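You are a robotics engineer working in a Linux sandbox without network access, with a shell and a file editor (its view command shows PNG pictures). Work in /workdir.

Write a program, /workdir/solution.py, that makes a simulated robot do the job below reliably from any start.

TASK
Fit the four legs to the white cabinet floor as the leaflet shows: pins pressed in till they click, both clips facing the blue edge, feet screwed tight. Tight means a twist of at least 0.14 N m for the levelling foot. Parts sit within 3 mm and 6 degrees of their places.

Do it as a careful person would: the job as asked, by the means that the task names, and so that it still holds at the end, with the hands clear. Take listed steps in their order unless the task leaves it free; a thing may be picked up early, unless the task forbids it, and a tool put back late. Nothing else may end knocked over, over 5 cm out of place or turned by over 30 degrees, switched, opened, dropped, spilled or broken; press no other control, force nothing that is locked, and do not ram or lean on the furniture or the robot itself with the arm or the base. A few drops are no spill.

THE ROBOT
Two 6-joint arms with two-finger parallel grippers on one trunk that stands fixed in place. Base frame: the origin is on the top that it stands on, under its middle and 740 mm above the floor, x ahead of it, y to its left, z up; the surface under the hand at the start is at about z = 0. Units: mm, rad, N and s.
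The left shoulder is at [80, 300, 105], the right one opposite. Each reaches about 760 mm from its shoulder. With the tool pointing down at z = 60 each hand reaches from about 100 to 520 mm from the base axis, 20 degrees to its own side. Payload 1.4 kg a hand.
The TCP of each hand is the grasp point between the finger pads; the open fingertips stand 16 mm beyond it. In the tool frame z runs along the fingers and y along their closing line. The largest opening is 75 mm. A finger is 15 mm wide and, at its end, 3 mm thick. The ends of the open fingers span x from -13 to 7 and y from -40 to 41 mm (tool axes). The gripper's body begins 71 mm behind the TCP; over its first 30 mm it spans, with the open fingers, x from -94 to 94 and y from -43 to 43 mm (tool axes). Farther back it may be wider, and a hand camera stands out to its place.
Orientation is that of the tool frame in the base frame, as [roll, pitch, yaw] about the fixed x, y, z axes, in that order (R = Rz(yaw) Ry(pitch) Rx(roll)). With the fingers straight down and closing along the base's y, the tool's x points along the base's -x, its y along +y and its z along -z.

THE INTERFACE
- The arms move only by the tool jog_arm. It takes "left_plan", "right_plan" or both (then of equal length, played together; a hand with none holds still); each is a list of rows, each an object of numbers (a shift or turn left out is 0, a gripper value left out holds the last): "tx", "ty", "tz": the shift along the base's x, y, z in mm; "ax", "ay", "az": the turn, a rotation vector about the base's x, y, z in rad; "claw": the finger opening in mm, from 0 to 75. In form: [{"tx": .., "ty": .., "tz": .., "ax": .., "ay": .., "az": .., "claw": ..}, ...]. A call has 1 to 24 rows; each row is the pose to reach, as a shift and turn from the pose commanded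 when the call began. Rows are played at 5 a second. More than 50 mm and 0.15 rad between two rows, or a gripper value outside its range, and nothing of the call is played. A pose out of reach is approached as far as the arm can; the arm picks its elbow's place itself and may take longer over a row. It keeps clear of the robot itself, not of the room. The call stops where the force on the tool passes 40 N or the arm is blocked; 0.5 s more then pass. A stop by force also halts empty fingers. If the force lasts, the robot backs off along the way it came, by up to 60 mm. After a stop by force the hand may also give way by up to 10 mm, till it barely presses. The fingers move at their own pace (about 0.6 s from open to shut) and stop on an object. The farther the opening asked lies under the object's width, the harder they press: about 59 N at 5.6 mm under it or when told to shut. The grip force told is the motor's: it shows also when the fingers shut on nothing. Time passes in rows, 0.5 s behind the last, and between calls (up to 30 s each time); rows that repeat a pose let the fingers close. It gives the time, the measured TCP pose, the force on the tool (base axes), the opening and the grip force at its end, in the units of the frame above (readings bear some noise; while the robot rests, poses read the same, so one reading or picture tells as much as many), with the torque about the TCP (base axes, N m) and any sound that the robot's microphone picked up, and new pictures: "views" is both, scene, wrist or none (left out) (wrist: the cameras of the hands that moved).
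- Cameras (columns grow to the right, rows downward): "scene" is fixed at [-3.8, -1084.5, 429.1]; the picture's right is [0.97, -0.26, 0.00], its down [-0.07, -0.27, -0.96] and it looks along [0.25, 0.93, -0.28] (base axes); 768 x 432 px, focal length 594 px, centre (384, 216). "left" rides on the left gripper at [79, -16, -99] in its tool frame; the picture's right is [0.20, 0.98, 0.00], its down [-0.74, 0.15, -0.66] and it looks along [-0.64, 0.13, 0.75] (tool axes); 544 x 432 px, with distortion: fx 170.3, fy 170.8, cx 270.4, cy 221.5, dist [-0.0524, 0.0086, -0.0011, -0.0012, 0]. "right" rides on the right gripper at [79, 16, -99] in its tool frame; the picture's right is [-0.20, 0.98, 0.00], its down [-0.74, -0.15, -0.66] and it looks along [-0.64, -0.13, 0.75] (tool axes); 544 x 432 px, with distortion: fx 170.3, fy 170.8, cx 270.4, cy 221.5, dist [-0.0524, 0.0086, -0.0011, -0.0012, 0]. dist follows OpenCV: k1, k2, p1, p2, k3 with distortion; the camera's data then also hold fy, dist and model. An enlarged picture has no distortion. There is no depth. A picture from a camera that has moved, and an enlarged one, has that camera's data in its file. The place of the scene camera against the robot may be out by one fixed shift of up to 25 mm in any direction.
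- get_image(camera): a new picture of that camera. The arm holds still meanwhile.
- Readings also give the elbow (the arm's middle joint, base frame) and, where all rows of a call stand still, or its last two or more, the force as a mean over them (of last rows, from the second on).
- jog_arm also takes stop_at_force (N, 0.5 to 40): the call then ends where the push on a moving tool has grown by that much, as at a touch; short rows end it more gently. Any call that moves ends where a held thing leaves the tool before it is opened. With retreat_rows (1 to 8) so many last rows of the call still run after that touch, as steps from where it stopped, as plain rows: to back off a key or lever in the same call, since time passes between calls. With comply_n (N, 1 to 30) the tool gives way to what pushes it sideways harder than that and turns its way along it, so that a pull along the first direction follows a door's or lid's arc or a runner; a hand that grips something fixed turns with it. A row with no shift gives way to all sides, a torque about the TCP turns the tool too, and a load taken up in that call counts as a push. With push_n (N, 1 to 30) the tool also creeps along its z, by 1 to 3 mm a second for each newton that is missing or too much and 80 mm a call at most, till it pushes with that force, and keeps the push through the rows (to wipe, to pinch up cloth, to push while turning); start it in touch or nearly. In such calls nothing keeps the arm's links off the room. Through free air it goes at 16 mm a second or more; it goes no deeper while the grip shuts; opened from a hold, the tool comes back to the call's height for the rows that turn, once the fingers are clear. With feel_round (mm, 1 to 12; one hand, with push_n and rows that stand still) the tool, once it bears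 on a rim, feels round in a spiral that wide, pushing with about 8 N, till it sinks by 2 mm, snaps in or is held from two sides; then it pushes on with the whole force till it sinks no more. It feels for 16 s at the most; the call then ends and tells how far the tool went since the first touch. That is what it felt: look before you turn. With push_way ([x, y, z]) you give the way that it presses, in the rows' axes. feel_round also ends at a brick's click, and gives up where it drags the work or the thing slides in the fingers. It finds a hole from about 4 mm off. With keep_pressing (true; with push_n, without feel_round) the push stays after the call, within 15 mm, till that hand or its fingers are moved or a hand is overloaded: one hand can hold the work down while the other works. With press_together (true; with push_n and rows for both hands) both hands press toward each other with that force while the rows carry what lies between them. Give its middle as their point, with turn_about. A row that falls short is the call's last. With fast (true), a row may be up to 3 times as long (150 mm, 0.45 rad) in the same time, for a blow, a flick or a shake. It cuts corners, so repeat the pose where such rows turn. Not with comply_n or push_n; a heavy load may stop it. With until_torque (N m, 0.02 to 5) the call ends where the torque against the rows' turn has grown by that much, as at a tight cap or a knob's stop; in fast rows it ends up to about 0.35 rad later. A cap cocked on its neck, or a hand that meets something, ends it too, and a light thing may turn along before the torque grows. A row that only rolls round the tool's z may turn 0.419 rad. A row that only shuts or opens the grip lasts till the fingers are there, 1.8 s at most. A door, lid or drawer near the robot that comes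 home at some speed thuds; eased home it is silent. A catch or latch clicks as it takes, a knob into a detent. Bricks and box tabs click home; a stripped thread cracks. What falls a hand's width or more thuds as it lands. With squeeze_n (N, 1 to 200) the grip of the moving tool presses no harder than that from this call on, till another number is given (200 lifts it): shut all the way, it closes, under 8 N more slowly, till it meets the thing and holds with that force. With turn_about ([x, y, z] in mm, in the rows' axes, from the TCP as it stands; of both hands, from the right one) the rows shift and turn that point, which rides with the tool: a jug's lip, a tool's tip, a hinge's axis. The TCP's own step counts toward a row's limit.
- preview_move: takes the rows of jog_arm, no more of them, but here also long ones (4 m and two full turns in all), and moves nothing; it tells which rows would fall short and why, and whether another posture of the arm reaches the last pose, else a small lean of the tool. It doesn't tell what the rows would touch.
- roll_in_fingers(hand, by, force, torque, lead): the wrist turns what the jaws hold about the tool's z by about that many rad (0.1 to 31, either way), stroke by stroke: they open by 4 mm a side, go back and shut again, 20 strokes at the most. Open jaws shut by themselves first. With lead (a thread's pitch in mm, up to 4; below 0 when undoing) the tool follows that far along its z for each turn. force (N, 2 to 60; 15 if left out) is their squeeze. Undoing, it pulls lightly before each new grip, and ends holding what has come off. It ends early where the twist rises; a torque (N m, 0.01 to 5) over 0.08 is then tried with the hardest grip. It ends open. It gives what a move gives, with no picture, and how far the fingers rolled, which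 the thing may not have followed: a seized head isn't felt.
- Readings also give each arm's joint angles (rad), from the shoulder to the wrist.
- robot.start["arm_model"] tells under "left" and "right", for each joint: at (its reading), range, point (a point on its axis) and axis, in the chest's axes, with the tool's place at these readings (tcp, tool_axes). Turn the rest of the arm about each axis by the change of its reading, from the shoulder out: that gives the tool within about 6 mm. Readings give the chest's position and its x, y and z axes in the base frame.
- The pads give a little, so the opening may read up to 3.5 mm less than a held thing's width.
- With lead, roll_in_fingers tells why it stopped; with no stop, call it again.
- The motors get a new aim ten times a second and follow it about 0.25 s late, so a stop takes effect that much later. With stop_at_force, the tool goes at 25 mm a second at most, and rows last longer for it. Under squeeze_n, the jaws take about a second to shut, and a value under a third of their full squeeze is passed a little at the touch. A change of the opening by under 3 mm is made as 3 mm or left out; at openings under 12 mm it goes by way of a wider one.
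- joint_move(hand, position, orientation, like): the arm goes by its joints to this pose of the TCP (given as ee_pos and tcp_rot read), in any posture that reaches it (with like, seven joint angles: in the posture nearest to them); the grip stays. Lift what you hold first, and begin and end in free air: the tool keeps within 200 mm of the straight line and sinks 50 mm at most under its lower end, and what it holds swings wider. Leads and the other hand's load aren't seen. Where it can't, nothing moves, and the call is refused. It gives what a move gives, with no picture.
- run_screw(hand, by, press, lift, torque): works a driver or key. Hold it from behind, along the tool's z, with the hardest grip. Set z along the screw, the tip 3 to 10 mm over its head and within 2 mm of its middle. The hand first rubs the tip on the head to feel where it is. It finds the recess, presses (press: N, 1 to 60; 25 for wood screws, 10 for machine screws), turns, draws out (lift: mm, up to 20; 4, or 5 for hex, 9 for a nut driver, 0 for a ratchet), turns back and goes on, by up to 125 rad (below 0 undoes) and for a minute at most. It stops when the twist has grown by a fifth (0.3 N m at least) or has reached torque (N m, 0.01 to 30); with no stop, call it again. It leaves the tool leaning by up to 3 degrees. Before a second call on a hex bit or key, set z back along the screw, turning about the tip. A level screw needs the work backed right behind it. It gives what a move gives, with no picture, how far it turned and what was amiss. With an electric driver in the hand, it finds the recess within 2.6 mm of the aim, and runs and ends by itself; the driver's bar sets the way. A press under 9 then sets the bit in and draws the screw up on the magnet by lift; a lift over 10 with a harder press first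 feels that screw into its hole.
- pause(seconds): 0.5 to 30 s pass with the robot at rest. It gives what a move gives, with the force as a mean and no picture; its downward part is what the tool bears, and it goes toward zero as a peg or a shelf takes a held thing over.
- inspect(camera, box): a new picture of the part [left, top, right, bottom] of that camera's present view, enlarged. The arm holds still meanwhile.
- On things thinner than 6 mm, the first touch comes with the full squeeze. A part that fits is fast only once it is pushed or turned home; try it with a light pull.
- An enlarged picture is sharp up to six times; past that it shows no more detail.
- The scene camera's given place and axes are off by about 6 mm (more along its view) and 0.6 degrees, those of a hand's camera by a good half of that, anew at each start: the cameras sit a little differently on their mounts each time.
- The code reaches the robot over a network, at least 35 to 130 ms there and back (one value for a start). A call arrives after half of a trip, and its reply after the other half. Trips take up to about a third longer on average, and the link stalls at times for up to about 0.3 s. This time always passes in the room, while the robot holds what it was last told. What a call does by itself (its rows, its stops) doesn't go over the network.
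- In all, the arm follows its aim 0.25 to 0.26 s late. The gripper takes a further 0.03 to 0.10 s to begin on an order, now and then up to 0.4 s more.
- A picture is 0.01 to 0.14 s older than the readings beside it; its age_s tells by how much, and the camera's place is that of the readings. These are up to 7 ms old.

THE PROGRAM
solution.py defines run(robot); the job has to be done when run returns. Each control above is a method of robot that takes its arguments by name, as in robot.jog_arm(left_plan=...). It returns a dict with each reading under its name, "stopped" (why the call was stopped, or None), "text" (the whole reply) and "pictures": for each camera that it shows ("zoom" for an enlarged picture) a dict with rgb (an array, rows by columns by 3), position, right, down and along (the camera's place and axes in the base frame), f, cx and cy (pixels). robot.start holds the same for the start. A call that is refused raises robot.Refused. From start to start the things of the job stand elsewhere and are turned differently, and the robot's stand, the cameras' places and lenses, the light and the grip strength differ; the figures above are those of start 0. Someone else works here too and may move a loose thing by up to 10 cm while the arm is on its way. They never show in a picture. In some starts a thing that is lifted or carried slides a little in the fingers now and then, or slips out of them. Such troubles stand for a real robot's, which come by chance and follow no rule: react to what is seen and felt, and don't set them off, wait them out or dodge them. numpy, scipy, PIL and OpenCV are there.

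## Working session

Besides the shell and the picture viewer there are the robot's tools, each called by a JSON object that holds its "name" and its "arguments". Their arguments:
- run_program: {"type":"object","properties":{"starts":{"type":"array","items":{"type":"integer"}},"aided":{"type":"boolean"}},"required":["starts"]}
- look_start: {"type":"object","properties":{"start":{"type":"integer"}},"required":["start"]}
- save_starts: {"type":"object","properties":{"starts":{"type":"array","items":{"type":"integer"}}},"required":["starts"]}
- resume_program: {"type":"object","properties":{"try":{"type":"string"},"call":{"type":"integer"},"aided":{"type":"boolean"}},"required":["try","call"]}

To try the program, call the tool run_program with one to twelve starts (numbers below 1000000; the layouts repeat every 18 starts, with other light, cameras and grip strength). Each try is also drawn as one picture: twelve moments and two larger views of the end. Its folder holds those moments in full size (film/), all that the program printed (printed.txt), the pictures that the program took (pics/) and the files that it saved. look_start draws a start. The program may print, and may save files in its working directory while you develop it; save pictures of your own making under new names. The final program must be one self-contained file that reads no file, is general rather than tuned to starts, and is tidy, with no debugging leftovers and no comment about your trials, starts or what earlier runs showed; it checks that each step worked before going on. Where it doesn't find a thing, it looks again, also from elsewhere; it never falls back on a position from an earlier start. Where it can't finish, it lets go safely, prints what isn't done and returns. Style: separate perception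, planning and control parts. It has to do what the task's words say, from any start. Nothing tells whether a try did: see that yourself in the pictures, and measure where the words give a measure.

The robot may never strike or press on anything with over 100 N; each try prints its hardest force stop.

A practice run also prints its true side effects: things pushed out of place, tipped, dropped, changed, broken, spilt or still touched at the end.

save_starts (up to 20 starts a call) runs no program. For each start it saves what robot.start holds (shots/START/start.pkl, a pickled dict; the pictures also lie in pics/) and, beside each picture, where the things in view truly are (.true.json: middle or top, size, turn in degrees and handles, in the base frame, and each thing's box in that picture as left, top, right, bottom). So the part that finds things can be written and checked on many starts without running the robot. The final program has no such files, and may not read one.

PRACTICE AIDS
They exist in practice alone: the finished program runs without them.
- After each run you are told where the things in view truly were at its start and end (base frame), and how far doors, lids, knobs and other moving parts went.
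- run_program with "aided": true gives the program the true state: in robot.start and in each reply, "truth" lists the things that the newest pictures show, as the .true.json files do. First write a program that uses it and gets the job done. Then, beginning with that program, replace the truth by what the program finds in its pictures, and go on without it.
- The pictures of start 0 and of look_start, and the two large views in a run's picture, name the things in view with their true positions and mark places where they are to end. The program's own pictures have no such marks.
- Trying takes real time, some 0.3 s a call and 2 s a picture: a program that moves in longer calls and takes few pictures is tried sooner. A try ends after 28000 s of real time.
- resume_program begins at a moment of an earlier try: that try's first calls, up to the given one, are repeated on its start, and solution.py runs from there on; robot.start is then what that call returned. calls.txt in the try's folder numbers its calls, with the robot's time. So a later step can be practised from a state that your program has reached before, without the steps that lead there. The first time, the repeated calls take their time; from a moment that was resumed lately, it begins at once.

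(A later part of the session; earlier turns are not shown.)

```bash
cd /workdir; ls; wc -l src/*.py *.py
```

```text
an1.py
an2.py
an3.py
an4.py
an5.py
an6.py
an7.py
cal.pkl
exp.py
exp_head.py
exp_leg.py
exp_old1.py
fit1.pkl
kin.py
lib0.py
mkx.sh
mont.py
pics
plot.py
runs
shots
showlog.py
solution.py
src
start0
t1.py
t2.py
t3.py
t4.py
tools.py
vis0.py
   199 src/10_geometry.py
   143 src/20_shapes.py
   154 src/30_vision.py
   108 src/x_core.py
    21 an1.py
    15 an2.py
    38 an3.py
    25 an4.py
    33 an5.py
    24 an6.py
    24 an7.py
    26 exp.py
    11 exp_head.py
    23 exp_leg.py
    15 exp_old1.py
    28 kin.py
    36 lib0.py
    17 mont.py
    11 plot.py
     9 showlog.py
   693 solution.py
    13 t1.py
    31 t2.py
     8 t3.py
    52 t4.py
    12 tools.py
    63 vis0.py
  1832 total
```

```bash
cd /workdir; cat src/10_geometry.py src/20_shapes.py src/30_vision.py
```

```text
import itertools

import cv2
import numpy as np
from scipy.ndimage import gaussian_filter1d
from scipy.optimize import linear_sum_assignment
from scipy.spatial.transform import Rotation

# ======================================================================================
# Geometry
# ======================================================================================

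UP = np.array([0.0, 0.0, 1.0])
TOOL_DOWN = np.diag([-1.0, 1.0, -1.0])
LEVER = 200.0  # mm per rad, to weigh turns against shifts


def turn(vector):
    return Rotation.from_rotvec(vector).as_matrix()


def turn_vector(matrix):
    return Rotation.from_matrix(matrix).as_rotvec()


def pose(rotation=np.eye(3), position=(0.0, 0.0, 0.0)):
    rotation, position = np.asarray(rotation, float), np.asarray(position, float)
    out = np.zeros(np.broadcast_shapes(rotation.shape[:-2], position.shape[:-1]) + (4, 4))
    out[..., :3, :3], out[..., :3, 3], out[..., 3, 3] = rotation, position, 1.0
    return out


def upright(position, yaw=0.0):
    return pose(turn(UP * yaw), position)


def shifted(frame, shift):
    return pose(frame[..., :3, :3], frame[..., :3, 3] + np.asarray(shift, float))


def nudged(frame, step):
    """The frame shifted by step[:3] and turned about its origin by step[3:] / LEVER."""
    return pose(turn(step[3:] / LEVER) @ frame[:3, :3], frame[:3, 3] + step[:3])


def difference(a, b):
    """The step that nudges frame b onto frame a."""
    spin = turn_vector(a[..., :3, :3] @ np.swapaxes(b[..., :3, :3], -1, -2))
    return np.concatenate([a[..., :3, 3] - b[..., :3, 3], LEVER * spin], -1)


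def carry(frame, points):
    return points @ np.swapaxes(frame[..., :3, :3], -1, -2) + frame[..., None, :3, 3]


def inverse(frame):
    return np.linalg.inv(frame)


def unit(vectors):
    return vectors / (np.linalg.norm(vectors, axis=-1, keepdims=True) + 1e-12)


def orthonormal(matrix):
    u, _, v = np.linalg.svd(matrix)
    return u @ v


def yaw_of(frame):
    return np.arctan2(frame[1, 0] - frame[0, 1], frame[0, 0] + frame[1, 1])


def tilt_of(frame):
    return np.degrees(np.arccos(np.clip(frame[2, 2], -1, 1)))


def wrapped(angle):
    return (angle + np.pi) % (2 * np.pi) - np.pi


def hand_axes(yaw, lean=0.0):
    """Fingers down, closing level; a positive lean swings the wrist toward the camera's side."""
    yaw, lean = np.broadcast_arrays(yaw, lean)
    return Rotation.from_euler("ZY", np.stack([yaw, -lean], -1)).as_matrix() @ TOOL_DOWN


def gauss_newton(residual, x, rounds, step=1e-3):
    for _ in range(rounds):
        r = residual(x)
        jacobian = np.stack([(residual(x + step * e) - r) / step for e in np.eye(len(x))], 1)
        x = x - np.linalg.lstsq(jacobian, r, rcond=None)[0]
    return x


class Kinematics:
    """One arm's chain, with the corrections that turn its readings into true poses."""

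    JOINTS = [0, 1, 3, 4, 5, 6]
    # Joint offsets, sag per N m, camera mount, stand: expected values and their spread.
    EXPECTED = np.array([0, 0.5, 1.1, 0, 0, 0] + [0.1, 0, 1.9, 2.2] + [0] * 6 + [0, 0, 0, 0, -2.2, 0])
    SPREAD = np.array([2.5, 1.5, 2, 10, 8, 10] + [0.1, 0.1, 0.6, 0.6] + [2.3] * 3 + [1.1] * 3
                      + [18, 10, 3, 0.8, 0.6, 0.4])

    def __init__(self, start, side):
        model, chest = start["arm_model"][side], np.array(start["chest position"], float)
        self.sign = 1.0 if side == "left" else -1.0
        self.home = np.array(model["at"])[self.JOINTS]
        self.limits = np.array(model["range"])[self.JOINTS]
        self.points = np.array(model["point"])[self.JOINTS] + chest
        self.axes = unit(np.array(model["axis"])[self.JOINTS])
        self.tool = pose(orthonormal(np.array(model["tool_axes"]).T), np.array(model["tcp"]) + chest)
        self.base = self.points[0, :2]
        self.cross = np.cross(self.axes[:, None], np.eye(3)).transpose(0, 2, 1)
        s = self.sign
        view = np.array([[0.204 * s, 0.979, 0], [-0.738, 0.153 * s, -0.657], [-0.643, 0.134 * s, 0.754]])
        self.nominal_mount = pose(orthonormal(view.T), [79, -16 * s, -99])
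        self.set_errors(self.EXPECTED)

    def set_errors(self, errors):
        self.errors = errors
        self.mount = nudged(self.nominal_mount, errors[10:16])
        self.stand = nudged(pose(position=self.points[0]), errors[16:]) @ pose(position=-self.points[0])

    def links(self, q):
        """How each link is displaced from its place at the start, for joint angles q."""
        angle = (np.asarray(q) - self.home)[..., None, None]
        spin = np.eye(3) + np.sin(angle) * self.cross + (1 - np.cos(angle)) * (self.cross @ self.cross)
        out = pose(spin, self.points - (spin @ self.points[..., None])[..., 0])
        for i in range(1, 6):
            out[..., i, :, :] = out[..., i - 1, :, :] @ out[..., i, :, :]
        return out

    def joint_lines(self, links):
        spin = links[..., :3, :3]
        return ((spin @ self.points[..., None])[..., 0] + links[..., :3, 3],
                (spin @ self.axes[..., None])[..., 0])

    def bent(self, q):
        """The angles that the joints truly stand at when they read q."""
        links = self.links(q)
        p, a = self.joint_lines(links)
        tcp = (links[..., 5, :, :] @ self.tool)[..., :3, 3]
        centres = np.stack([(p[..., 1, :] + p[..., 2, :]) / 2, (p[..., 2, :] + p[..., 3, :]) / 2,
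                            p[..., 4, :], 0.7 * p[..., 5, :] + 0.3 * tcp], -2)
        borne = np.array([[1.4, 1, 0.45, 1], [0, 1, 0.45, 1], [0, 0, 0.45, 1], [0, 0, 0, 1]]) * 9.81e-3
        moment = borne @ centres - borne.sum(1)[:, None] * p[..., 1:5, :]
        out = q + self.errors[:6] / LEVER
        out[..., 1:5] += (np.cross(moment, -UP) * a[..., 1:5, :]).sum(-1) * self.errors[6:10] / LEVER
        return out

    def read_pose(self, q):
        return self.links(q)[..., 5, :, :] @ self.tool

    def true_links(self, q):
        return self.stand @ self.links(self.bent(q))

    def true_pose(self, q, reading=None):
        out = self.true_links(q)[..., 5, :, :] @ self.tool
        return out if reading is None else out @ inverse(self.read_pose(q)) @ reading

    def solve(self, targets, margin=0.03):
        """Joint readings for true tool poses, and which of these are within reach."""
        goal = inverse(self.stand) @ np.asarray(targets).reshape(-1, 4, 4)
        q = self._closed_form(goal)
        for _ in range(3):
            links = self.links(q)
            p, a = self.joint_lines(links)
            now = links[:, 5] @ self.tool
            miss = difference(goal, now)
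            jac = np.concatenate([np.cross(a, now[:, None, :3, 3] - p), LEVER * a], -1)
            step = np.linalg.solve(jac @ jac.transpose(0, 2, 1) + np.eye(6), jac @ miss[..., None])
            q = q + np.clip(step[..., 0], -0.2, 0.2)
        q = 2 * q - self.bent(q)
        inside = (q > self.limits[:, 0] + margin) & (q < self.limits[:, 1] - margin)
        return q, inside.all(1) & (np.linalg.norm(miss, axis=1) < 1.0) & (q[:, 2] > 0.42)

    def _closed_form(self, goal):
        """Elbow-up angles for a turret, three parallel joints and a two-axis wrist."""
        p, a = self.points, self.axes
        centre = p[5] + a[5] * ((p[4] - p[5]) @ a[5])
        motion = goal @ inverse(self.tool)
        wrist = carry(motion, centre[None])[:, 0]
        swing = wrapped(np.arctan2(*(wrist[:, :2] - self.base).T[::-1])
                        - np.arctan2(*(centre[:2] - self.base)[::-1]))
        axes = np.stack([a[1], a[4], np.cross(a[1], a[4])], 1)
        rest = axes.T @ turn(-swing[:, None] * UP) @ motion[:, :3, :3] @ axes
        pitch, side, roll = Rotation.from_matrix(rest).as_euler("XYZ").T

        def flat(point):
            return np.hypot(*(point[..., :2] - self.base).T) + 1j * point[..., 2]

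        upper, fore = flat(p[2]) - flat(p[1]), flat(p[3]) - flat(p[2])
        span = flat(wrist) - (flat(centre) - flat(p[3])) * np.exp(-1j * pitch) - flat(p[1])
        far = np.clip(np.abs(span), 60, abs(upper) + abs(fore) - 1)
        lift = np.arccos(np.clip((far ** 2 + abs(upper) ** 2 - abs(fore) ** 2) / (2 * far * abs(upper)), -1, 1))
        new_upper = abs(upper) * np.exp(1j * (np.angle(span) + lift))
        first, second = -np.angle(new_upper / upper), -np.angle((span - new_upper) / fore)
        return self.home + np.stack([swing * a[0, 2], first, second - first, pitch - second, side,
                                     roll * np.sign(axes[:, 2] @ a[5])], 1)


# ======================================================================================
# Shapes of the things and of the hand
# ======================================================================================

BOARD_HALF, BOARD_TOP, BLUE_FROM, HOLE_RADIUS = 135.0, 18.0, -124.25, 10.15
HOLES = np.array([[-85.0, -85, 0], [-85, 85, 0], [85, -85, 0], [85, 85, 0]])  # the first two at the blue edge


def ring(radius, height, count=16):
    angle = np.arange(count) * 2 * np.pi / count
    return np.stack([radius * np.cos(angle), radius * np.sin(angle), np.full(count, float(height))], 1)


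def box_corners(low, high):
    return np.array(list(itertools.product(*zip(low, high))), float)


class Board:
    """The top of the cabinet floor; its blue edge lies toward -x."""

    def __init__(self, holes=range(4)):
        along = np.linspace(-0.96, 0.96, 60)[:, None]
        middle, half = (BOARD_HALF + BLUE_FROM) / 2, (BOARD_HALF - BLUE_FROM) / 2
        sides = [((BLUE_FROM, 0), (0, BOARD_HALF), (-1, 0)), ((BOARD_HALF, 0), (0, BOARD_HALF), (1, 0)),
                 ((middle, BOARD_HALF), (half, 0), (0, 1)), ((middle, -BOARD_HALF), (half, 0), (0, -1))]
        points = [a + along * b for a, b, _ in sides] + [(HOLES[i] + ring(HOLE_RADIUS, 0, 20))[:, :2] for i in holes]
        darker = [np.tile(n, (60, 1)) for _, _, n in sides] + [-ring(1, 0, 20)[:, :2] for _ in holes]
        self.points = np.c_[np.vstack(points), np.full(sum(map(len, points)), BOARD_TOP)]
        self.darker = np.c_[np.vstack(darker), np.zeros(len(self.points))]
        self.painted = (np.arange(len(self.points)) < 60) | (np.arange(len(self.points)) >= 240)

    def contours(self, eye):
        """Points on the edges that show from the eye, their tangents, and the way to the darker side."""
        shows = self.painted | (((eye - self.points) * self.darker).sum(1) < 0)
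        return self.points[shows], np.cross(UP, self.darker[shows]), self.darker[shows]


class Hole:
    """One hole of the cabinet floor, about its own axis."""

    def contours(self, eye):
        out = ring(1, 0, 48)
        return ring(HOLE_RADIUS, BOARD_TOP, 48), np.cross(UP, out), -out


class Turned:
    """A round part. Its section runs counter-clockwise in (radius, height); marks are changes of colour."""

    def __init__(self, section, marks=(), solids=(), plates=()):
        self.section = np.array(section, float)
        self.marks, self.solids, self.plates = marks, solids, plates
        self.radius, self.height = self.section.max(0)
        self.spacing = min(1.5, self.radius / 10)
        self.hulls = [np.vstack([ring(r, low), ring(r, high)]) for r, low, high in solids]
        self.hulls += [box_corners(*plate) for plate in plates]
        filled = np.zeros((int(self.height * 8) + 9, int(self.radius * 8) + 9), np.uint8)
        cv2.fillPoly(filled, [np.round(self.section * 8 + 4).astype(np.int32)], 1)
        filled[:, :4] = filled[:, 4:5]
        self.filled = cv2.erode(filled, np.ones((3, 3), np.uint8)) > 0

    def contains(self, points):
        r = np.clip(np.hypot(points[..., 0], points[..., 1]) * 8 + 4.5, 0, self.filled.shape[1] - 1).astype(int)
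        z = np.clip(points[..., 2] * 8 + 4.5, 0, self.filled.shape[0] - 1).astype(int)
        inside = self.filled[z, r]
        for low, high in self.plates:
            inside |= ((points > np.add(low, 0.2)) & (points < np.subtract(high, 0.2))).all(-1)
        return inside

    def hides(self, points, eye):
        steps = np.r_[0.6:6:0.6, 6:max(self.height, 2 * self.radius) * 1.3:1.5]
        return self.contains(points[:, None] + unit(eye - points)[:, None] * steps[:, None]).any(1)

    def contours(self, eye):
        v, spacing = self.section, self.spacing
        run = np.roll(v, -1, 0) - v
        normal = unit(np.c_[run[:, 1], -run[:, 0]])
        far, bearing = np.hypot(eye[0], eye[1]), np.arctan2(eye[1], eye[0])
        points, tangents = [], []
        for i, (r, z) in enumerate(v):
            (nr, nz), (pr, pz) = normal[i], normal[i - 1]
            if r > 0:
                out = ring(1, 0, max(16, int(2 * np.pi * r / spacing)))
                toward = out @ eye - r
                faces, before = nr * toward + nz * (eye[2] - z) > 0, pr * toward + pz * (eye[2] - z) > 0
                keep = (faces != before) & (pr * nz - pz * nr > 0) | faces & before & (i in self.marks)
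                points.append(out[keep] * r + UP * z)
                tangents.append(np.cross(UP, out[keep]))
            graze = (r - nz * (eye[2] - z) / nr) / max(far, 1e-6) if nr > 0.2 else 2
            count = int(np.hypot(*run[i]) / spacing)
            if abs(graze) < 1 and count > 1:
                line = v[i] + run[i] * ((np.arange(count) + 0.5) / count)[:, None]
                for angle in bearing + np.arccos(graze) * np.array([-1, 1]):
                    frame = np.array([[np.cos(angle), np.sin(angle), 0], UP])
                    points.append(line @ frame)
                    tangents.append(np.tile(unit(run[i]) @ frame, (count, 1)))
        for low, high in self.plates[:1]:
            self._plate_outline(np.array(low, float), np.array(high, float), eye, spacing, points, tangents)
        points, tangents = np.vstack(points), np.vstack(tangents)
        shows = ~self.hides(points, eye)
        return points[shows], tangents[shows], np.zeros((shows.sum(), 3))

    @staticmethod
    def _plate_outline(low, high, eye, spacing, points, tangents):
        for axis, a, b in ((0, 1, 2), (1, 0, 2), (2, 0, 1)):
            for at_a, at_b in itertools.product((low, high), repeat=2):
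                faces = [eye[k] < low[k] if at is low else eye[k] > high[k] for k, at in ((a, at_a), (b, at_b))]
                if faces[0] != faces[1]:
                    line = np.arange(low[axis] + spacing, high[axis] - spacing / 2, spacing)
                    edge = np.zeros((len(line), 3))
                    edge[:, axis], edge[:, a], edge[:, b] = line, at_a[a], at_b[b]
                    points.append(edge)
                    tangents.append(np.tile(np.eye(3)[axis], (len(line), 1)))


SHAPES = {
    "socket": Turned([(4.3, 0), (9, 0), (10, 1), (10, 11), (28, 11), (28, 15), (27, 16), (21.6, 16), (21.6, 34.1),
                      (20.7, 35), (18.3, 35), (16.5, 33.2), (16.5, 16), (6, 16), (4.3, 14.3)],
                     marks=range(5, 15), solids=[(10, 0, 11), (28, 11, 16), (21.6, 16, 35)]),
    "pin": Turned([(0, 0), (3, 0), (4, 1), (4, 14), (8, 14), (8, 28), (8.25, 29), (8.25, 42), (8, 43), (7, 44),
                   (0, 44)], marks=(9,), solids=[(4, 0, 14), (8, 14, 44)]),
    "tube": Turned([(12.4, 0), (15, 0), (16, 1), (16, 72.2), (16, 79), (15, 80), (13.6, 80), (12.4, 78.8),
                    (12.4, 71.8)], marks=(3, 5, 6, 7, 8), solids=[(16, 0, 80)]),
    "clip": Turned([(16.6, 0.8), (20.6, 0.8), (20.6, 13.1), (16.6, 13.1)], marks=(2, 3), solids=[(20.6, 0, 14)],
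                   plates=[((-30, -20.8, -0.2), (-26.3, 20.8, 13)), ((-26.3, -5.5, 0.8), (-19.5, 5.5, 13))]),
    "foot": Turned([(0, 0), (10, 0), (11.5, 1.5), (11.5, 26), (24.9, 26), (24.9, 37.1), (23.9, 38.1), (20, 38.1),
                    (20, 38.5), (0, 38.5)], marks=(8,), solids=[(11.5, 0, 26), (25, 26, 38.5)]),
}

# A finger by its sections in the tool frame: z, rear x, front x, thickness.
FINGER = np.array([[16, -6, 7, 3], [0, -15, 7, 6], [-20, -30, 8, 12], [-40, -56, 9, 20], [-55, -94, 10, 26],
                   [-71, -94, 10, 26]], float)


def hand_hulls(gap):
    """Convex pieces of the hand as its own camera sees it, in the tool frame."""
    hulls = [box_corners((-94, -45, -101), (10, 45, -66)), box_corners((-74, -30, -170), (-14, 30, -101))]
    for side in (-1, 1):
        cuts = [[(x, side * (gap / 2 + y), z) for x in (rear, front) for y in (0, thick)]
                for z, rear, front, thick in FINGER]
        hulls += [np.array(a + b) for a, b in zip(cuts, cuts[1:])]
    return hulls


# ======================================================================================
# Perception
# ======================================================================================

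class View:
    """A picture of a hand's camera, with that camera's true pose."""

    def __init__(self, picture, camera):
        self.image = picture["rgb"].astype(np.float32)
        self.size = np.array(self.image.shape[1::-1])
        self.focal = np.array([picture["f"], picture.get("fy", picture["f"])])
        self.centre = np.array([picture["cx"], picture["cy"]]) - 0.5
        self.lens = np.array(picture.get("dist", np.zeros(5)), float)
        self.camera = camera
        self.hidden = np.zeros(self.image.shape[:2], np.uint8)

    def project(self, points):
        local = (points - self.camera[:3, 3]) @ self.camera[:3, :3]
        depth = np.maximum(local[..., 2], 0.3 * np.linalg.norm(local, axis=-1) + 1e-6)
        x, y = local[..., 0] / depth, local[..., 1] / depth
        k1, k2, p1, p2 = self.lens[:4]
        r2 = x * x + y * y
        gain = 1 + k1 * r2 + k2 * r2 * r2
        return self.centre + self.focal * np.stack([x * gain + 2 * p1 * x * y + p2 * (r2 + 2 * x * x),
                                                    y * gain + p1 * (r2 + 2 * y * y) + 2 * p2 * x * y], -1)

    def scale(self, point):
        """Pixels per mm at the point."""
        return self.focal[0] / max(30.0, (point - self.camera[:3, 3]) @ self.camera[:3, 2])

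    def hide(self, frame, hulls, margin):
        """Rule out the pixels that these convex pieces cover, and margin mm around them."""
        for hull in hulls:
            points = carry(frame, hull)
            outline = cv2.convexHull(np.round(self.project(points)).astype(np.int32))
            cv2.fillPoly(self.hidden, [outline], 1)
            cv2.polylines(self.hidden, [outline], True, 1, 1 + int(2 * margin * self.scale(points.mean(0))))
        return self

    def shows(self, pixels, border=4):
        inside = ((pixels > border) & (pixels < self.size - 1 - border)).all(-1)
        return inside & (self.at(self.hidden, pixels) == 0)

    def at(self, layer, pixels):
        index = np.clip(pixels + 0.5, 0, self.size - 1).astype(int)
        return layer[index[..., 1], index[..., 0]]

    def outline(self, shape, frame):
        """The shape's edges that should show: points in its frame, pixels, normals, and whether these point to dark."""
        points, tangents, darker = shape.contours(carry(inverse(frame), self.camera[None, :3, 3])[0])
        pixels = self.project(carry(frame, points))
        run = unit(self.project(carry(frame, points + 0.1 * tangents)) - pixels)
        normals = np.c_[-run[:, 1], run[:, 0]]
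        sign = np.sign(((self.project(carry(frame, points + 0.1 * darker)) - pixels) * normals).sum(1))
        normals[sign < 0] *= -1
        keep = self.shows(pixels)
        return points[keep], pixels[keep], normals[keep], sign[keep] != 0

    def edges(self, pixels, normals, signed, reach):
        """How far along each normal the best edge lies, and how distinct it is (0 to 1)."""
        steps = np.arange(-reach - 2.5, reach + 2.51, 0.5)
        colours = 0
        for aside in (-1, 0, 1):
            grid = (pixels + aside * normals[:, ::-1] * [-1, 1])[:, None] + steps[:, None] * normals[:, None]
            colours = colours + cv2.remap(self.image, grid.astype(np.float32), None, cv2.INTER_LINEAR,
                                          borderMode=cv2.BORDER_REPLICATE) / 3
        slope = 2 * gaussian_filter1d(colours, 1.5, axis=1, order=1)[:, 4:-4]
        strength = np.where(signed[:, None], np.maximum(-slope[..., 0], 0), np.sqrt((slope ** 2).mean(-1)))
        before, middle, after = strength[:, :-2], strength[:, 1:-1], strength[:, 2:]
        contrast = middle / (colours.mean(-1)[:, 5:-5] + 30)
        peaks = contrast * ((middle >= before) & (middle > after))
        best = (np.sqrt(peaks) * np.exp(-0.5 * (steps[5:-5] / reach) ** 2)).argmax(1)
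        row = np.arange(len(best))
        a, b, c = before[row, best], middle[row, best], after[row, best]
        offset = steps[5:-5][best] + np.clip(0.25 * (a - c) / np.minimum(a - 2 * b + c, -1e-6), -0.5, 0.5)
        return offset, np.clip((peaks[row, best] - 0.02) / 0.08, 0, 1)

    def scores(self, shape, frame, candidates, blur):
        """How well the shape's outline lies on edges (0 to 1) for poses near the frame; blur is in mm."""
        points, _, normals, _ = self.outline(shape, frame)
        if len(points) < 12:
            return np.zeros(len(candidates))
        width = max(1.0, blur * self.scale(frame[:3, 3]))
        smooth = cv2.GaussianBlur(np.log(self.image + 30), None, width)
        slopes = np.stack([cv2.Sobel(smooth, -1, 1, 0), cv2.Sobel(smooth, -1, 0, 1)], -1) * width / 8
        slopes[self.hidden > 0] = 0
        tensor = np.einsum("...ca,...cb->...ab", slopes, slopes) / 3
        every = max(1, len(points) // 120)
        seen, normals = self.at(tensor, self.project(carry(candidates, points[::every]))), normals[::every]
        across = np.einsum("...pab,pa,pb->...p", seen, normals, normals)
        along = np.maximum(seen[..., 0, 0] + seen[..., 1, 1] - across, 0)
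        return np.sqrt(np.clip((np.sqrt(np.abs(across)) - np.sqrt(along)) / 0.15, 0, 1)).mean(-1)


class Fit:
    """A shape's pose, fitted to the edges of some views. spread: its prior root covariance, as steps of nudged()."""

    def __init__(self, shape, views, prior, spread, start=None, reaches=(4, 3, 2, 1.5, 1.5)):
        self.frame = prior if start is None else start
        stiffness = np.linalg.inv(spread @ spread.T)
        self.support, self.count, self.information = 0.0, 0, np.zeros((6, 6))
        for reach in reaches:
            found = [self._matches(shape, view, reach) for view in views]
            jac, miss, weight = (np.concatenate(column) for column in zip(*found))
            if len(miss) < 12:
                self.support, self.count = 0.0, 0
                break
            step, off, width = np.zeros(6), difference(self.frame, prior), max(0.45, reach / 4)
            for _ in range(4):
                trust = weight / (1 + ((miss - jac @ step) / width) ** 2) ** 1.5
                self.information = (jac.T * trust) @ jac / (1.5 * width) ** 2
                step = np.linalg.solve(self.information + stiffness,
                                       (jac.T * trust) @ miss / (1.5 * width) ** 2 - stiffness @ off)
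            self.frame = nudged(self.frame, step)
            agree = np.minimum(1, 2 * weight) * (np.abs(miss - jac @ step) < 0.8)
            self.support, self.count = agree.mean(), agree.sum()
        self.doubt = np.sqrt(np.diag(np.linalg.inv(self.information + stiffness)))

    def _matches(self, shape, view, reach):
        points, pixels, normals, signed = view.outline(shape, self.frame)
        if not len(points):
            return np.zeros((0, 6)), np.zeros(0), np.zeros(0)
        miss, weight = view.edges(pixels, normals, signed, reach)
        moved = np.stack([view.project(carry(nudged(self.frame, 0.01 * e), points)) for e in np.eye(6)], -1)
        return ((moved - pixels[..., None]) * normals[..., None]).sum(1) / 0.01, miss, weight


def spread(shift, tilt, yaw=0.01, axes=np.eye(3)):
    """Root covariance of a pose: mm along the axes, degrees about the first two and about the third."""
    out = np.zeros((6, 6))
    out[:3, :3] = axes * shift
    out[3:, 3:] = axes * np.radians(np.r_[np.broadcast_to(tilt, 2), yaw]) * LEVER
    return out


def around(frame, ways, step=0.8):
    """The poses on a grid about the frame; each of the ways is a step of nudged() that reaches to the grid's end."""
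    lines = [np.linspace(-1, 1, 1 + 2 * int(np.ceil(np.linalg.norm(way[:3]) / step + np.linalg.norm(way[3:]) / 6)))
             for way in ways]
    steps = np.stack(np.meshgrid(*lines), -1).reshape(-1, len(ways)) @ np.array(ways)
    return pose(turn(steps[:, 3:] / LEVER) @ frame[:3, :3], frame[:3, 3] + steps[:, :3])


def locate(shape, view, prior, doubt, ways, tries=3):
    """The best of several fits, begun at the likeliest poses of a grid about the prior."""
    candidates = around(prior, ways)
    scores, fits = view.scores(shape, prior, candidates, 0.45), []
    for _ in range(tries):
        start = candidates[scores.argmax()]
        fits.append(Fit(shape, [view], prior, doubt, start))
        scores[np.linalg.norm(difference(candidates, start) * [1, 1, 1, 0.2, 0.2, 0.2], axis=1) < 1.3] = -1
    return max(fits, key=lambda fit: fit.count)
```

```bash
cd /workdir; cat src/x_core.py; cat exp_head.py; cat exp_leg.py; cat mkx.sh; cat tools.py; cat showlog.py
```

```text
import pickle,time,sys
np.set_printoptions(precision=2,suppress=True,linewidth=170)
LOG=[];OUT=open('out.txt','w')
def say(*a): print(*a,file=OUT,flush=True)
def save(): pickle.dump(LOG,open('log.pkl','wb'))
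class XHand:
    def __init__(s,robot,side):
        s.robot=robot;s.side=side;s.kin=Kinematics(robot.start,side);s.update(robot.start);s.obs=[];s.fix=np.eye(4)
    def update(s,r):
        s.r=r;g=lambda k:r[s.side+'_'+k]
        s.reading=pose(Rotation.from_euler('xyz',g('tcp_rot')).as_matrix(),g('ee_pos'))
        s.q=np.array(g('joint angles'))[Kinematics.JOINTS];s.gap=g('finger_gap');s.force=np.array(g('contact_force'));s.torque=np.array(g('wrist_torque'));s.grip=g('finger_force')
        return r
    @property
    def pose(s): return s.fix@s.kin.true_pose(s.q,s.reading)
    def rows(s,targets):
        q,ok=s.kin.solve(inverse(s.fix)@np.array([s.pose]+list(targets)))
        if not ok[1:].all(): say('unreachable',np.array(targets)[-1][:3,3])
        T=s.kin.read_pose(q);d=difference(T[1:],T[0]);d[:,3:]/=LEVER
        return d
    def play(s,d,claw=None,**kw):
        rows=[dict(zip(('tx','ty','tz','ax','ay','az'),map(float,x))) for x in d]
        if claw is not None:
            for x in rows: x['claw']=float(claw)
        return s.update(s.robot.jog_arm(**{s.side+'_plan':rows},**kw))
    def line(s,T,step=30,hold=0,**kw):
        A=s.pose;d=difference(T,A);n=max(1,int(np.ceil(max(np.linalg.norm(d[:3])/step,np.linalg.norm(d[3:])/LEVER/.13))))
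        return s.play(s.rows([nudged(A,d*k/n) for k in list(range(1,n+1))+[n]*hold]),**kw)
    def arc(s,T,**kw):
        q=s.kin.solve(inverse(s.fix)@T)[0][0]
        P=s.fix@s.kin.true_pose(s.q+np.linspace(0,1,41)[:,None]*(q-s.q));d=difference(P[1:],P[:-1])
        n=int(np.ceil(max(np.linalg.norm(d[:,:3],axis=1).max()*40/40,np.linalg.norm(d[:,3:],axis=1).max()*40/LEVER/.13,1)))
        P=s.fix@s.kin.true_pose(s.q+np.linspace(0,1,n+1)[1:,None]*(q-s.q))
        for i in range(0,n,22): r=s.play(s.rows(P[i:i+22]),**kw)
        return r
    def settle(s,T,tol=.5,n=4):
        for i in range(n):
            e=difference(s.pose,T)
            if np.linalg.norm(e[:3])<tol and np.linalg.norm(e[3:])<1.5: break
            s.line(T)
        say('  settle',i,difference(s.pose,T))
    def cam(s): return s.pose@s.kin.mount
    def wide(s,tag='wide'):
        p=s.robot.get_image(camera=s.side);s.truth=p.get('truth');p=p['pictures'][s.side];s.rec(tag,p);return p
    def zoom(s,P,half,tag='zoom'):
        c=Cam(s.robot.start['pictures'][s.side]);T=s.cam();u,v=c.proj(P,T[:3,:3],T[:3,3]);h=max(36,half*170/np.linalg.norm(P-T[:3,3]))
        r=s.robot.inspect(camera=s.side,box=[int(u-h*1.25),int(v-h),int(u+h*1.25),int(v+h)]);s.truth=r.get('truth');s.rec(tag,r['pictures']['zoom']);return View(r['pictures']['zoom'],s.cam()).hide(s.pose,hand_hulls(s.gap),.3)
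    def scene(s,P,half,tag='scene'):
        c=s.robot.start['pictures']['scene'];d=P-c['position']
        u=c['cx']+c['f']*(d@c['right'])/(d@c['along']);v=c['cy']+c['f']*(d@c['down'])/(d@c['along']);h=max(36,half*c['f']/(d@c['along']))
        r=s.robot.inspect(camera='scene',box=[int(max(0,u-h*16/9)),int(max(0,v-h)),int(min(768,u+h*16/9)),int(min(432,v+h))]);s.truth=r.get('truth');s.rec(tag,r['pictures']['zoom'])
    def rec(s,tag,p): LOG.append(dict(tag=tag,pic=p,cam=s.cam(),pose=s.pose,gap=s.gap,side=s.side,truth=s.truth,errors=s.kin.errors,q=s.q,reading=s.reading))
    def board(s,B,add=True):
        p=s.wide();T=s.cam();R,t,o=fit_board(Cam(p),B[:3,:3],B[:3,3],[135,124.25,135,85,85,10.15],T[:3,:3],T[:3,3],Ls=(25,15,8,4,2.5,2.5) if len(s.obs)<2 else (6,4,2.5,2.5))
        M=pose(R,t);good=o['sd'].max()<1 and o['rms']<.2
        say('  board',good,difference(M,T),o['sd'].max().round(2),o['rms'].round(2),len(o['ii']),o['nall'])
        LOG[-1]['meas']=M if good else None
        if good and add:
            s.obs.append((s.q,s.reading,M));k=s.kin
            def res(x):
                k.set_errors(x);Q=np.array([o[0] for o in s.obs])
                return np.r_[difference(k.true_pose(Q,np.array([o[1] for o in s.obs]))@k.mount,np.array([o[2] for o in s.obs])).ravel()/.4,(x-k.EXPECTED)/k.SPREAD]
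            k.set_errors(gauss_newton(res,k.errors,3))
        return M
    def st(s,tag=''):
        r=s.r;extra={k:v for k,v in r.items() if not k.startswith(('stops so','left_','right_','chest','text','truth','pictures','time_s','left j','right j')) and v is not None}
        say(tag,'t',r['time_s'],'p',s.pose[:3,3],'tilt',np.degrees(turn_vector(s.pose[:3,:3]@TOOL_DOWN)),'F',s.force,'T',s.torque,'gap',s.gap,s.grip,extra)
def things(tr,name): return [x for x in tr if x['name']==name]
def near(tr,name,p):
    c=things(tr,name);x=min(c,key=lambda x:np.linalg.norm(np.array(x['centre'][:2])-p[:2])) if c else None
    return x and (x['centre'],x['tilt'],x['yaw'],x['foot_top_z'])
def HT(p,yaw,lean=0): return pose(hand_axes(np.radians(yaw),np.radians(lean)),p)
def board_truth(tr):
    b=things(tr,'cabinet floor')[0];B=upright([*b['centre'][:2],0],np.radians(b['yaw']+90));return shifted(B,B[:3,0])
def calibrate(H,B):
    b=B[:3,3];base=np.r_[H.kin.base,0];sg=H.kin.sign
    H.line(shifted(H.pose,[0,0,40]))
    for dx,dy,z,yaw,lean in ((-30,40,130,0,0),(-40,30,100,70,0),(-40,30,100,-70,0),(0,0,110,0,20),(-60,100,80,0,-10)):
        p=b+[dx,dy*sg,z];az=np.degrees(np.arctan2(*(p-base)[1::-1]));H.arc(HT(p,az+yaw,lean));H.board(B)

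NM={'socket':'leg socket','pin':'locking pin','tube':'leg tube','clip':'toe kick clip','foot':'levelling foot'}
E6=np.eye(6)
def note(shape,f,tag,ref=None):
    LOG[-1].setdefault('fits',[]).append((shape,f.frame));say('   fit',tag,f.frame[:3,3],np.degrees(turn_vector(f.frame[:3,:3])),'sup %.2f n %d'%(f.support,f.count),'' if ref is None else difference(f.frame,ref))
def tru(H,k,p):
    say('   truth',k,near(H.truth,NM[k],p),'board',things(H.truth,'cabinet floor')[0]['centre'],things(H.truth,'cabinet floor')[0]['yaw'])
def pick(H,k,P,z,yaw,w,lean=0,zs=120):
    p=P[:3,3]*[1,1,0];S=SHAPES[k]
    H.arc(HT(p+[0,0,zs],yaw,lean),claw=min(75,w+20));H.line(HT(p+[0,0,max(z,S.height+P[2,3])+25],yaw,lean));v=H.zoom(P[:3,3]+[0,0,S.height/2],max(S.height*.7,38),k+'_table')
    f=locate(S,v,P,spread([5,5,1],.5,10 if k=='clip' else .01),list(E6[:2]*7)+([E6[5]*20] if k=='clip' else []));note(k,f,'table',P);assert f.support>.4;P=f.frame
    T=HT([P[0,3],P[1,3],z],yaw,lean);H.line(T);H.settle(T,.8,3);G=inverse(H.pose)@P
    H.play(np.zeros((1,6)),claw=0);H.st('grip');H.line(shifted(T,[0,0,30]));H.st('lift');say('   G',G[:3,3]);return G
def measure(H,k,G,tk,TG,tag):
    S=SHAPES[k];P=H.pose@G;a=P[:3,3]+[0,0,S.height];b=TG[:3,3]+[0,0,18 if tk=='hole' else 80 if tk=='tube' else 11]
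    v=H.zoom((a+b)/2,np.linalg.norm(a-b)*.3+32,tag);R=H.pose[:3,:3]
    f=locate(S,v,P,spread([2,1.5,1.5],[1,2],3 if k=='clip' else .01,R),[np.r_[R[:,i]*3,0,0,0] for i in range(3)]);note(k,f,'held',P);G=inverse(H.pose)@f.frame;say('   G',G[:3,3])
    v.hide(f.frame,S.hulls,1);TS=Hole() if tk=='hole' else SHAPES[tk]
    g=locate(TS,v,TG,spread([4,4,1.5],.5),E6[:2]*5);note(tk,g,'target',TG);assert g.support>.4 and f.support>.4
    return G,g.frame
def goal(H,G,TG,z,yaw=None):
    P=H.pose@G;return upright(TG[:3,3]+[0,0,z],yaw_of(P) if yaw is None else yaw)@inverse(G)
def push(H,n,rows=3,**kw):
    H.play(np.zeros((rows,6)),push_n=n,push_way=[0,0,-1],**kw);H.st(' push%d'%n)
def release(H,w):
    H.play(np.zeros((1,6)),claw=min(75,w));H.st('open')
def relax(H):
    H.play(np.zeros((5,6)),comply_n=1);H.st('relax')
def keep(**kw): pickle.dump(kw,open('state.pkl','wb'))
def resume(robot):
    st=pickle.load(open('/workdir/runs/011_start10/state.pkl','rb'));s0=pickle.load(open('/workdir/shots/10/start.pkl','rb'));st.update(pickle.load(open('/workdir/runs/014_start10/state.pkl','rb')))
    robot.start=s0;H=XHand(robot,'left');H.kin.set_errors(st['errors']);H.update(robot.pause(seconds=.5));return H,st
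def watch(H,h,tag=''):
    tr=H.robot.inspect(camera='scene',box=[0,0,768,432])['truth']
    def g(k):
        x=min(things(tr,NM[k]),key=lambda x:np.linalg.norm(np.array(x['centre'][:2])-h[:2]));return f"{k} {x['yaw']:.0f}"+(f" z{x['foot_top_z']} c{x['centre'][2]} t{x['tilt']}" if k in('foot','tube') else '')
    say(tag,'yaw %.0f'%np.degrees(yaw_of(H.pose@pose(TOOL_DOWN))),'p',H.pose[:3,3],'F',H.force,'Tz',H.torque[2],*[g(k) for k in ('foot','tube','socket','clip')],'board',things(tr,'cabinet floor')[0]['yaw'],H.r.get('heard') or '',H.r['stopped'] or '')
def twist(H,axis,deg,dz=0,**kw):
    n=int(np.ceil(abs(deg)/7));A=H.pose;c=pose(position=axis)
    return H.play(H.rows([shifted(c@upright([0,0,0],np.radians(deg*k/n))@inverse(c)@A,[0,0,dz*k/n]) for k in range(1,n+1)]),**kw)
def run(robot):
    H=XHand(robot,'left');tr=robot.start['truth'];B=board_truth(tr);calibrate(H,B)
    keep(errors=H.kin.errors,B=B,tr=tr)
    try:
        HO=B@pose(position=HOLES[1]);h=HO[:3,3];yaw=20
        def P(k,i):
            t=things(tr,NM[k])[i];F=upright([*t['centre'][:2],t['foot_top_z'][0]],np.radians(t['yaw']+90));return shifted(F,F[:3,0]*3) if k=='clip' else F
        def fit(k,G,tk,TG,zc,forces,y=yaw,ky=None,beyond=0):
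            H.line(shifted(H.pose,[0,0,135-H.pose[2,3]]))
            H.arc(HT([h[0],h[1],max(135,zc+TG[2,3]+G[2,3]+12)],y));T=goal(H,G,TG,zc+14,ky);H.line(shifted(T,-beyond*T[:3,0]));G,TG=measure(H,k,G,tk,TG,k+'_hover')
            if beyond: H.line(goal(H,G,TG,zc+10,ky))
            T=goal(H,G,TG,zc+3,ky);H.line(T);H.settle(T,.4,4);H.st('near')
            for n in forces:
                push(H,n);say('     part at',(H.pose@G)[:3,3]-TG[:3,3])
            H.zoom(H.pose[:3,3]-[0,0,20],50,k+'_in');tru(H,k,h)
            return G,TG
        def leave(k,w,z):
            release(H,w);H.line(shifted(H.pose,[0,0,z-H.pose[2,3]]));H.st('up');H.zoom(h+[0,0,55],60,k+'_set');tru(H,k,h)
        G=pick(H,'socket',P('socket',2),35,60,43);fit('socket',G,'hole',HO,18,(6,12),beyond=28);relax(H);leave('socket',56,80)
        SO=shifted(HO,[0,0,7])
        G=pick(H,'pin',P('pin',0),50,-10,16);fit('pin',G,'socket',SO,16,(5,10,15,20,25,30));push(H,1,5);leave('pin',21,90)
        G=pick(H,'tube',P('tube',0),66,yaw,32);fit('tube',G,'socket',SO,46,(5,10,15,20,25,30));relax(H);leave('tube',45,135)
    finally: save()
cat vis0.py src/[1-3]*.py src/x_core.py exp.py > solution.py
import pickle,sys,time,glob
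for f in sorted(glob.glob('/workdir/src/[1-3]*.py')): exec(compile('import itertools\n'+open(f).read(),f,'exec'))
from mont import mont
np.set_printoptions(precision=2,suppress=True,linewidth=190)
def draw(view,items,label='',gain=1.6,up=1):
    im=(255*(view.image/255)**(1/gain)).astype(np.uint8)[...,::-1].copy()
    im[view.hidden>0]=im[view.hidden>0]*[1,.85,.85]
    im=cv2.resize(im,None,fx=up,fy=up,interpolation=cv2.INTER_CUBIC)
    for shape,frame,col in items:
        for u in view.outline(shape,frame)[1]: cv2.circle(im,tuple(int(round(v*16)) for v in (u+.5)*up-.5),14,col,-1,cv2.LINE_AA,4)
    cv2.putText(im,label,(3,20),0,.6,(0,255,255),2);return im
def load(run): return [d for d in pickle.load(open(f'/workdir/runs/{run}/log.pkl','rb')) if isinstance(d,dict)]
from tools import *
L=[d for d in load(sys.argv[1]) if d['tag']!='wide']
sel=[int(x) for x in sys.argv[4].split(',')] if len(sys.argv)>4 else range(len(L))
ims=[]
for i in sel:
    d=L[i];v=View(d['pic'],d['cam'])
    im=draw(v,[(Hole() if k=='hole' else SHAPES[k],f,c) for (k,f),c in zip(d.get('fits',[]),((0,0,255),(0,255,0)))],f"{i} {d['tag']}")
    ims.append(im[:,112:656] if im.shape[1]>600 else im)
mont(ims,'/workdir/pics/a.png',int(sys.argv[2]),float(sys.argv[3]))
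```

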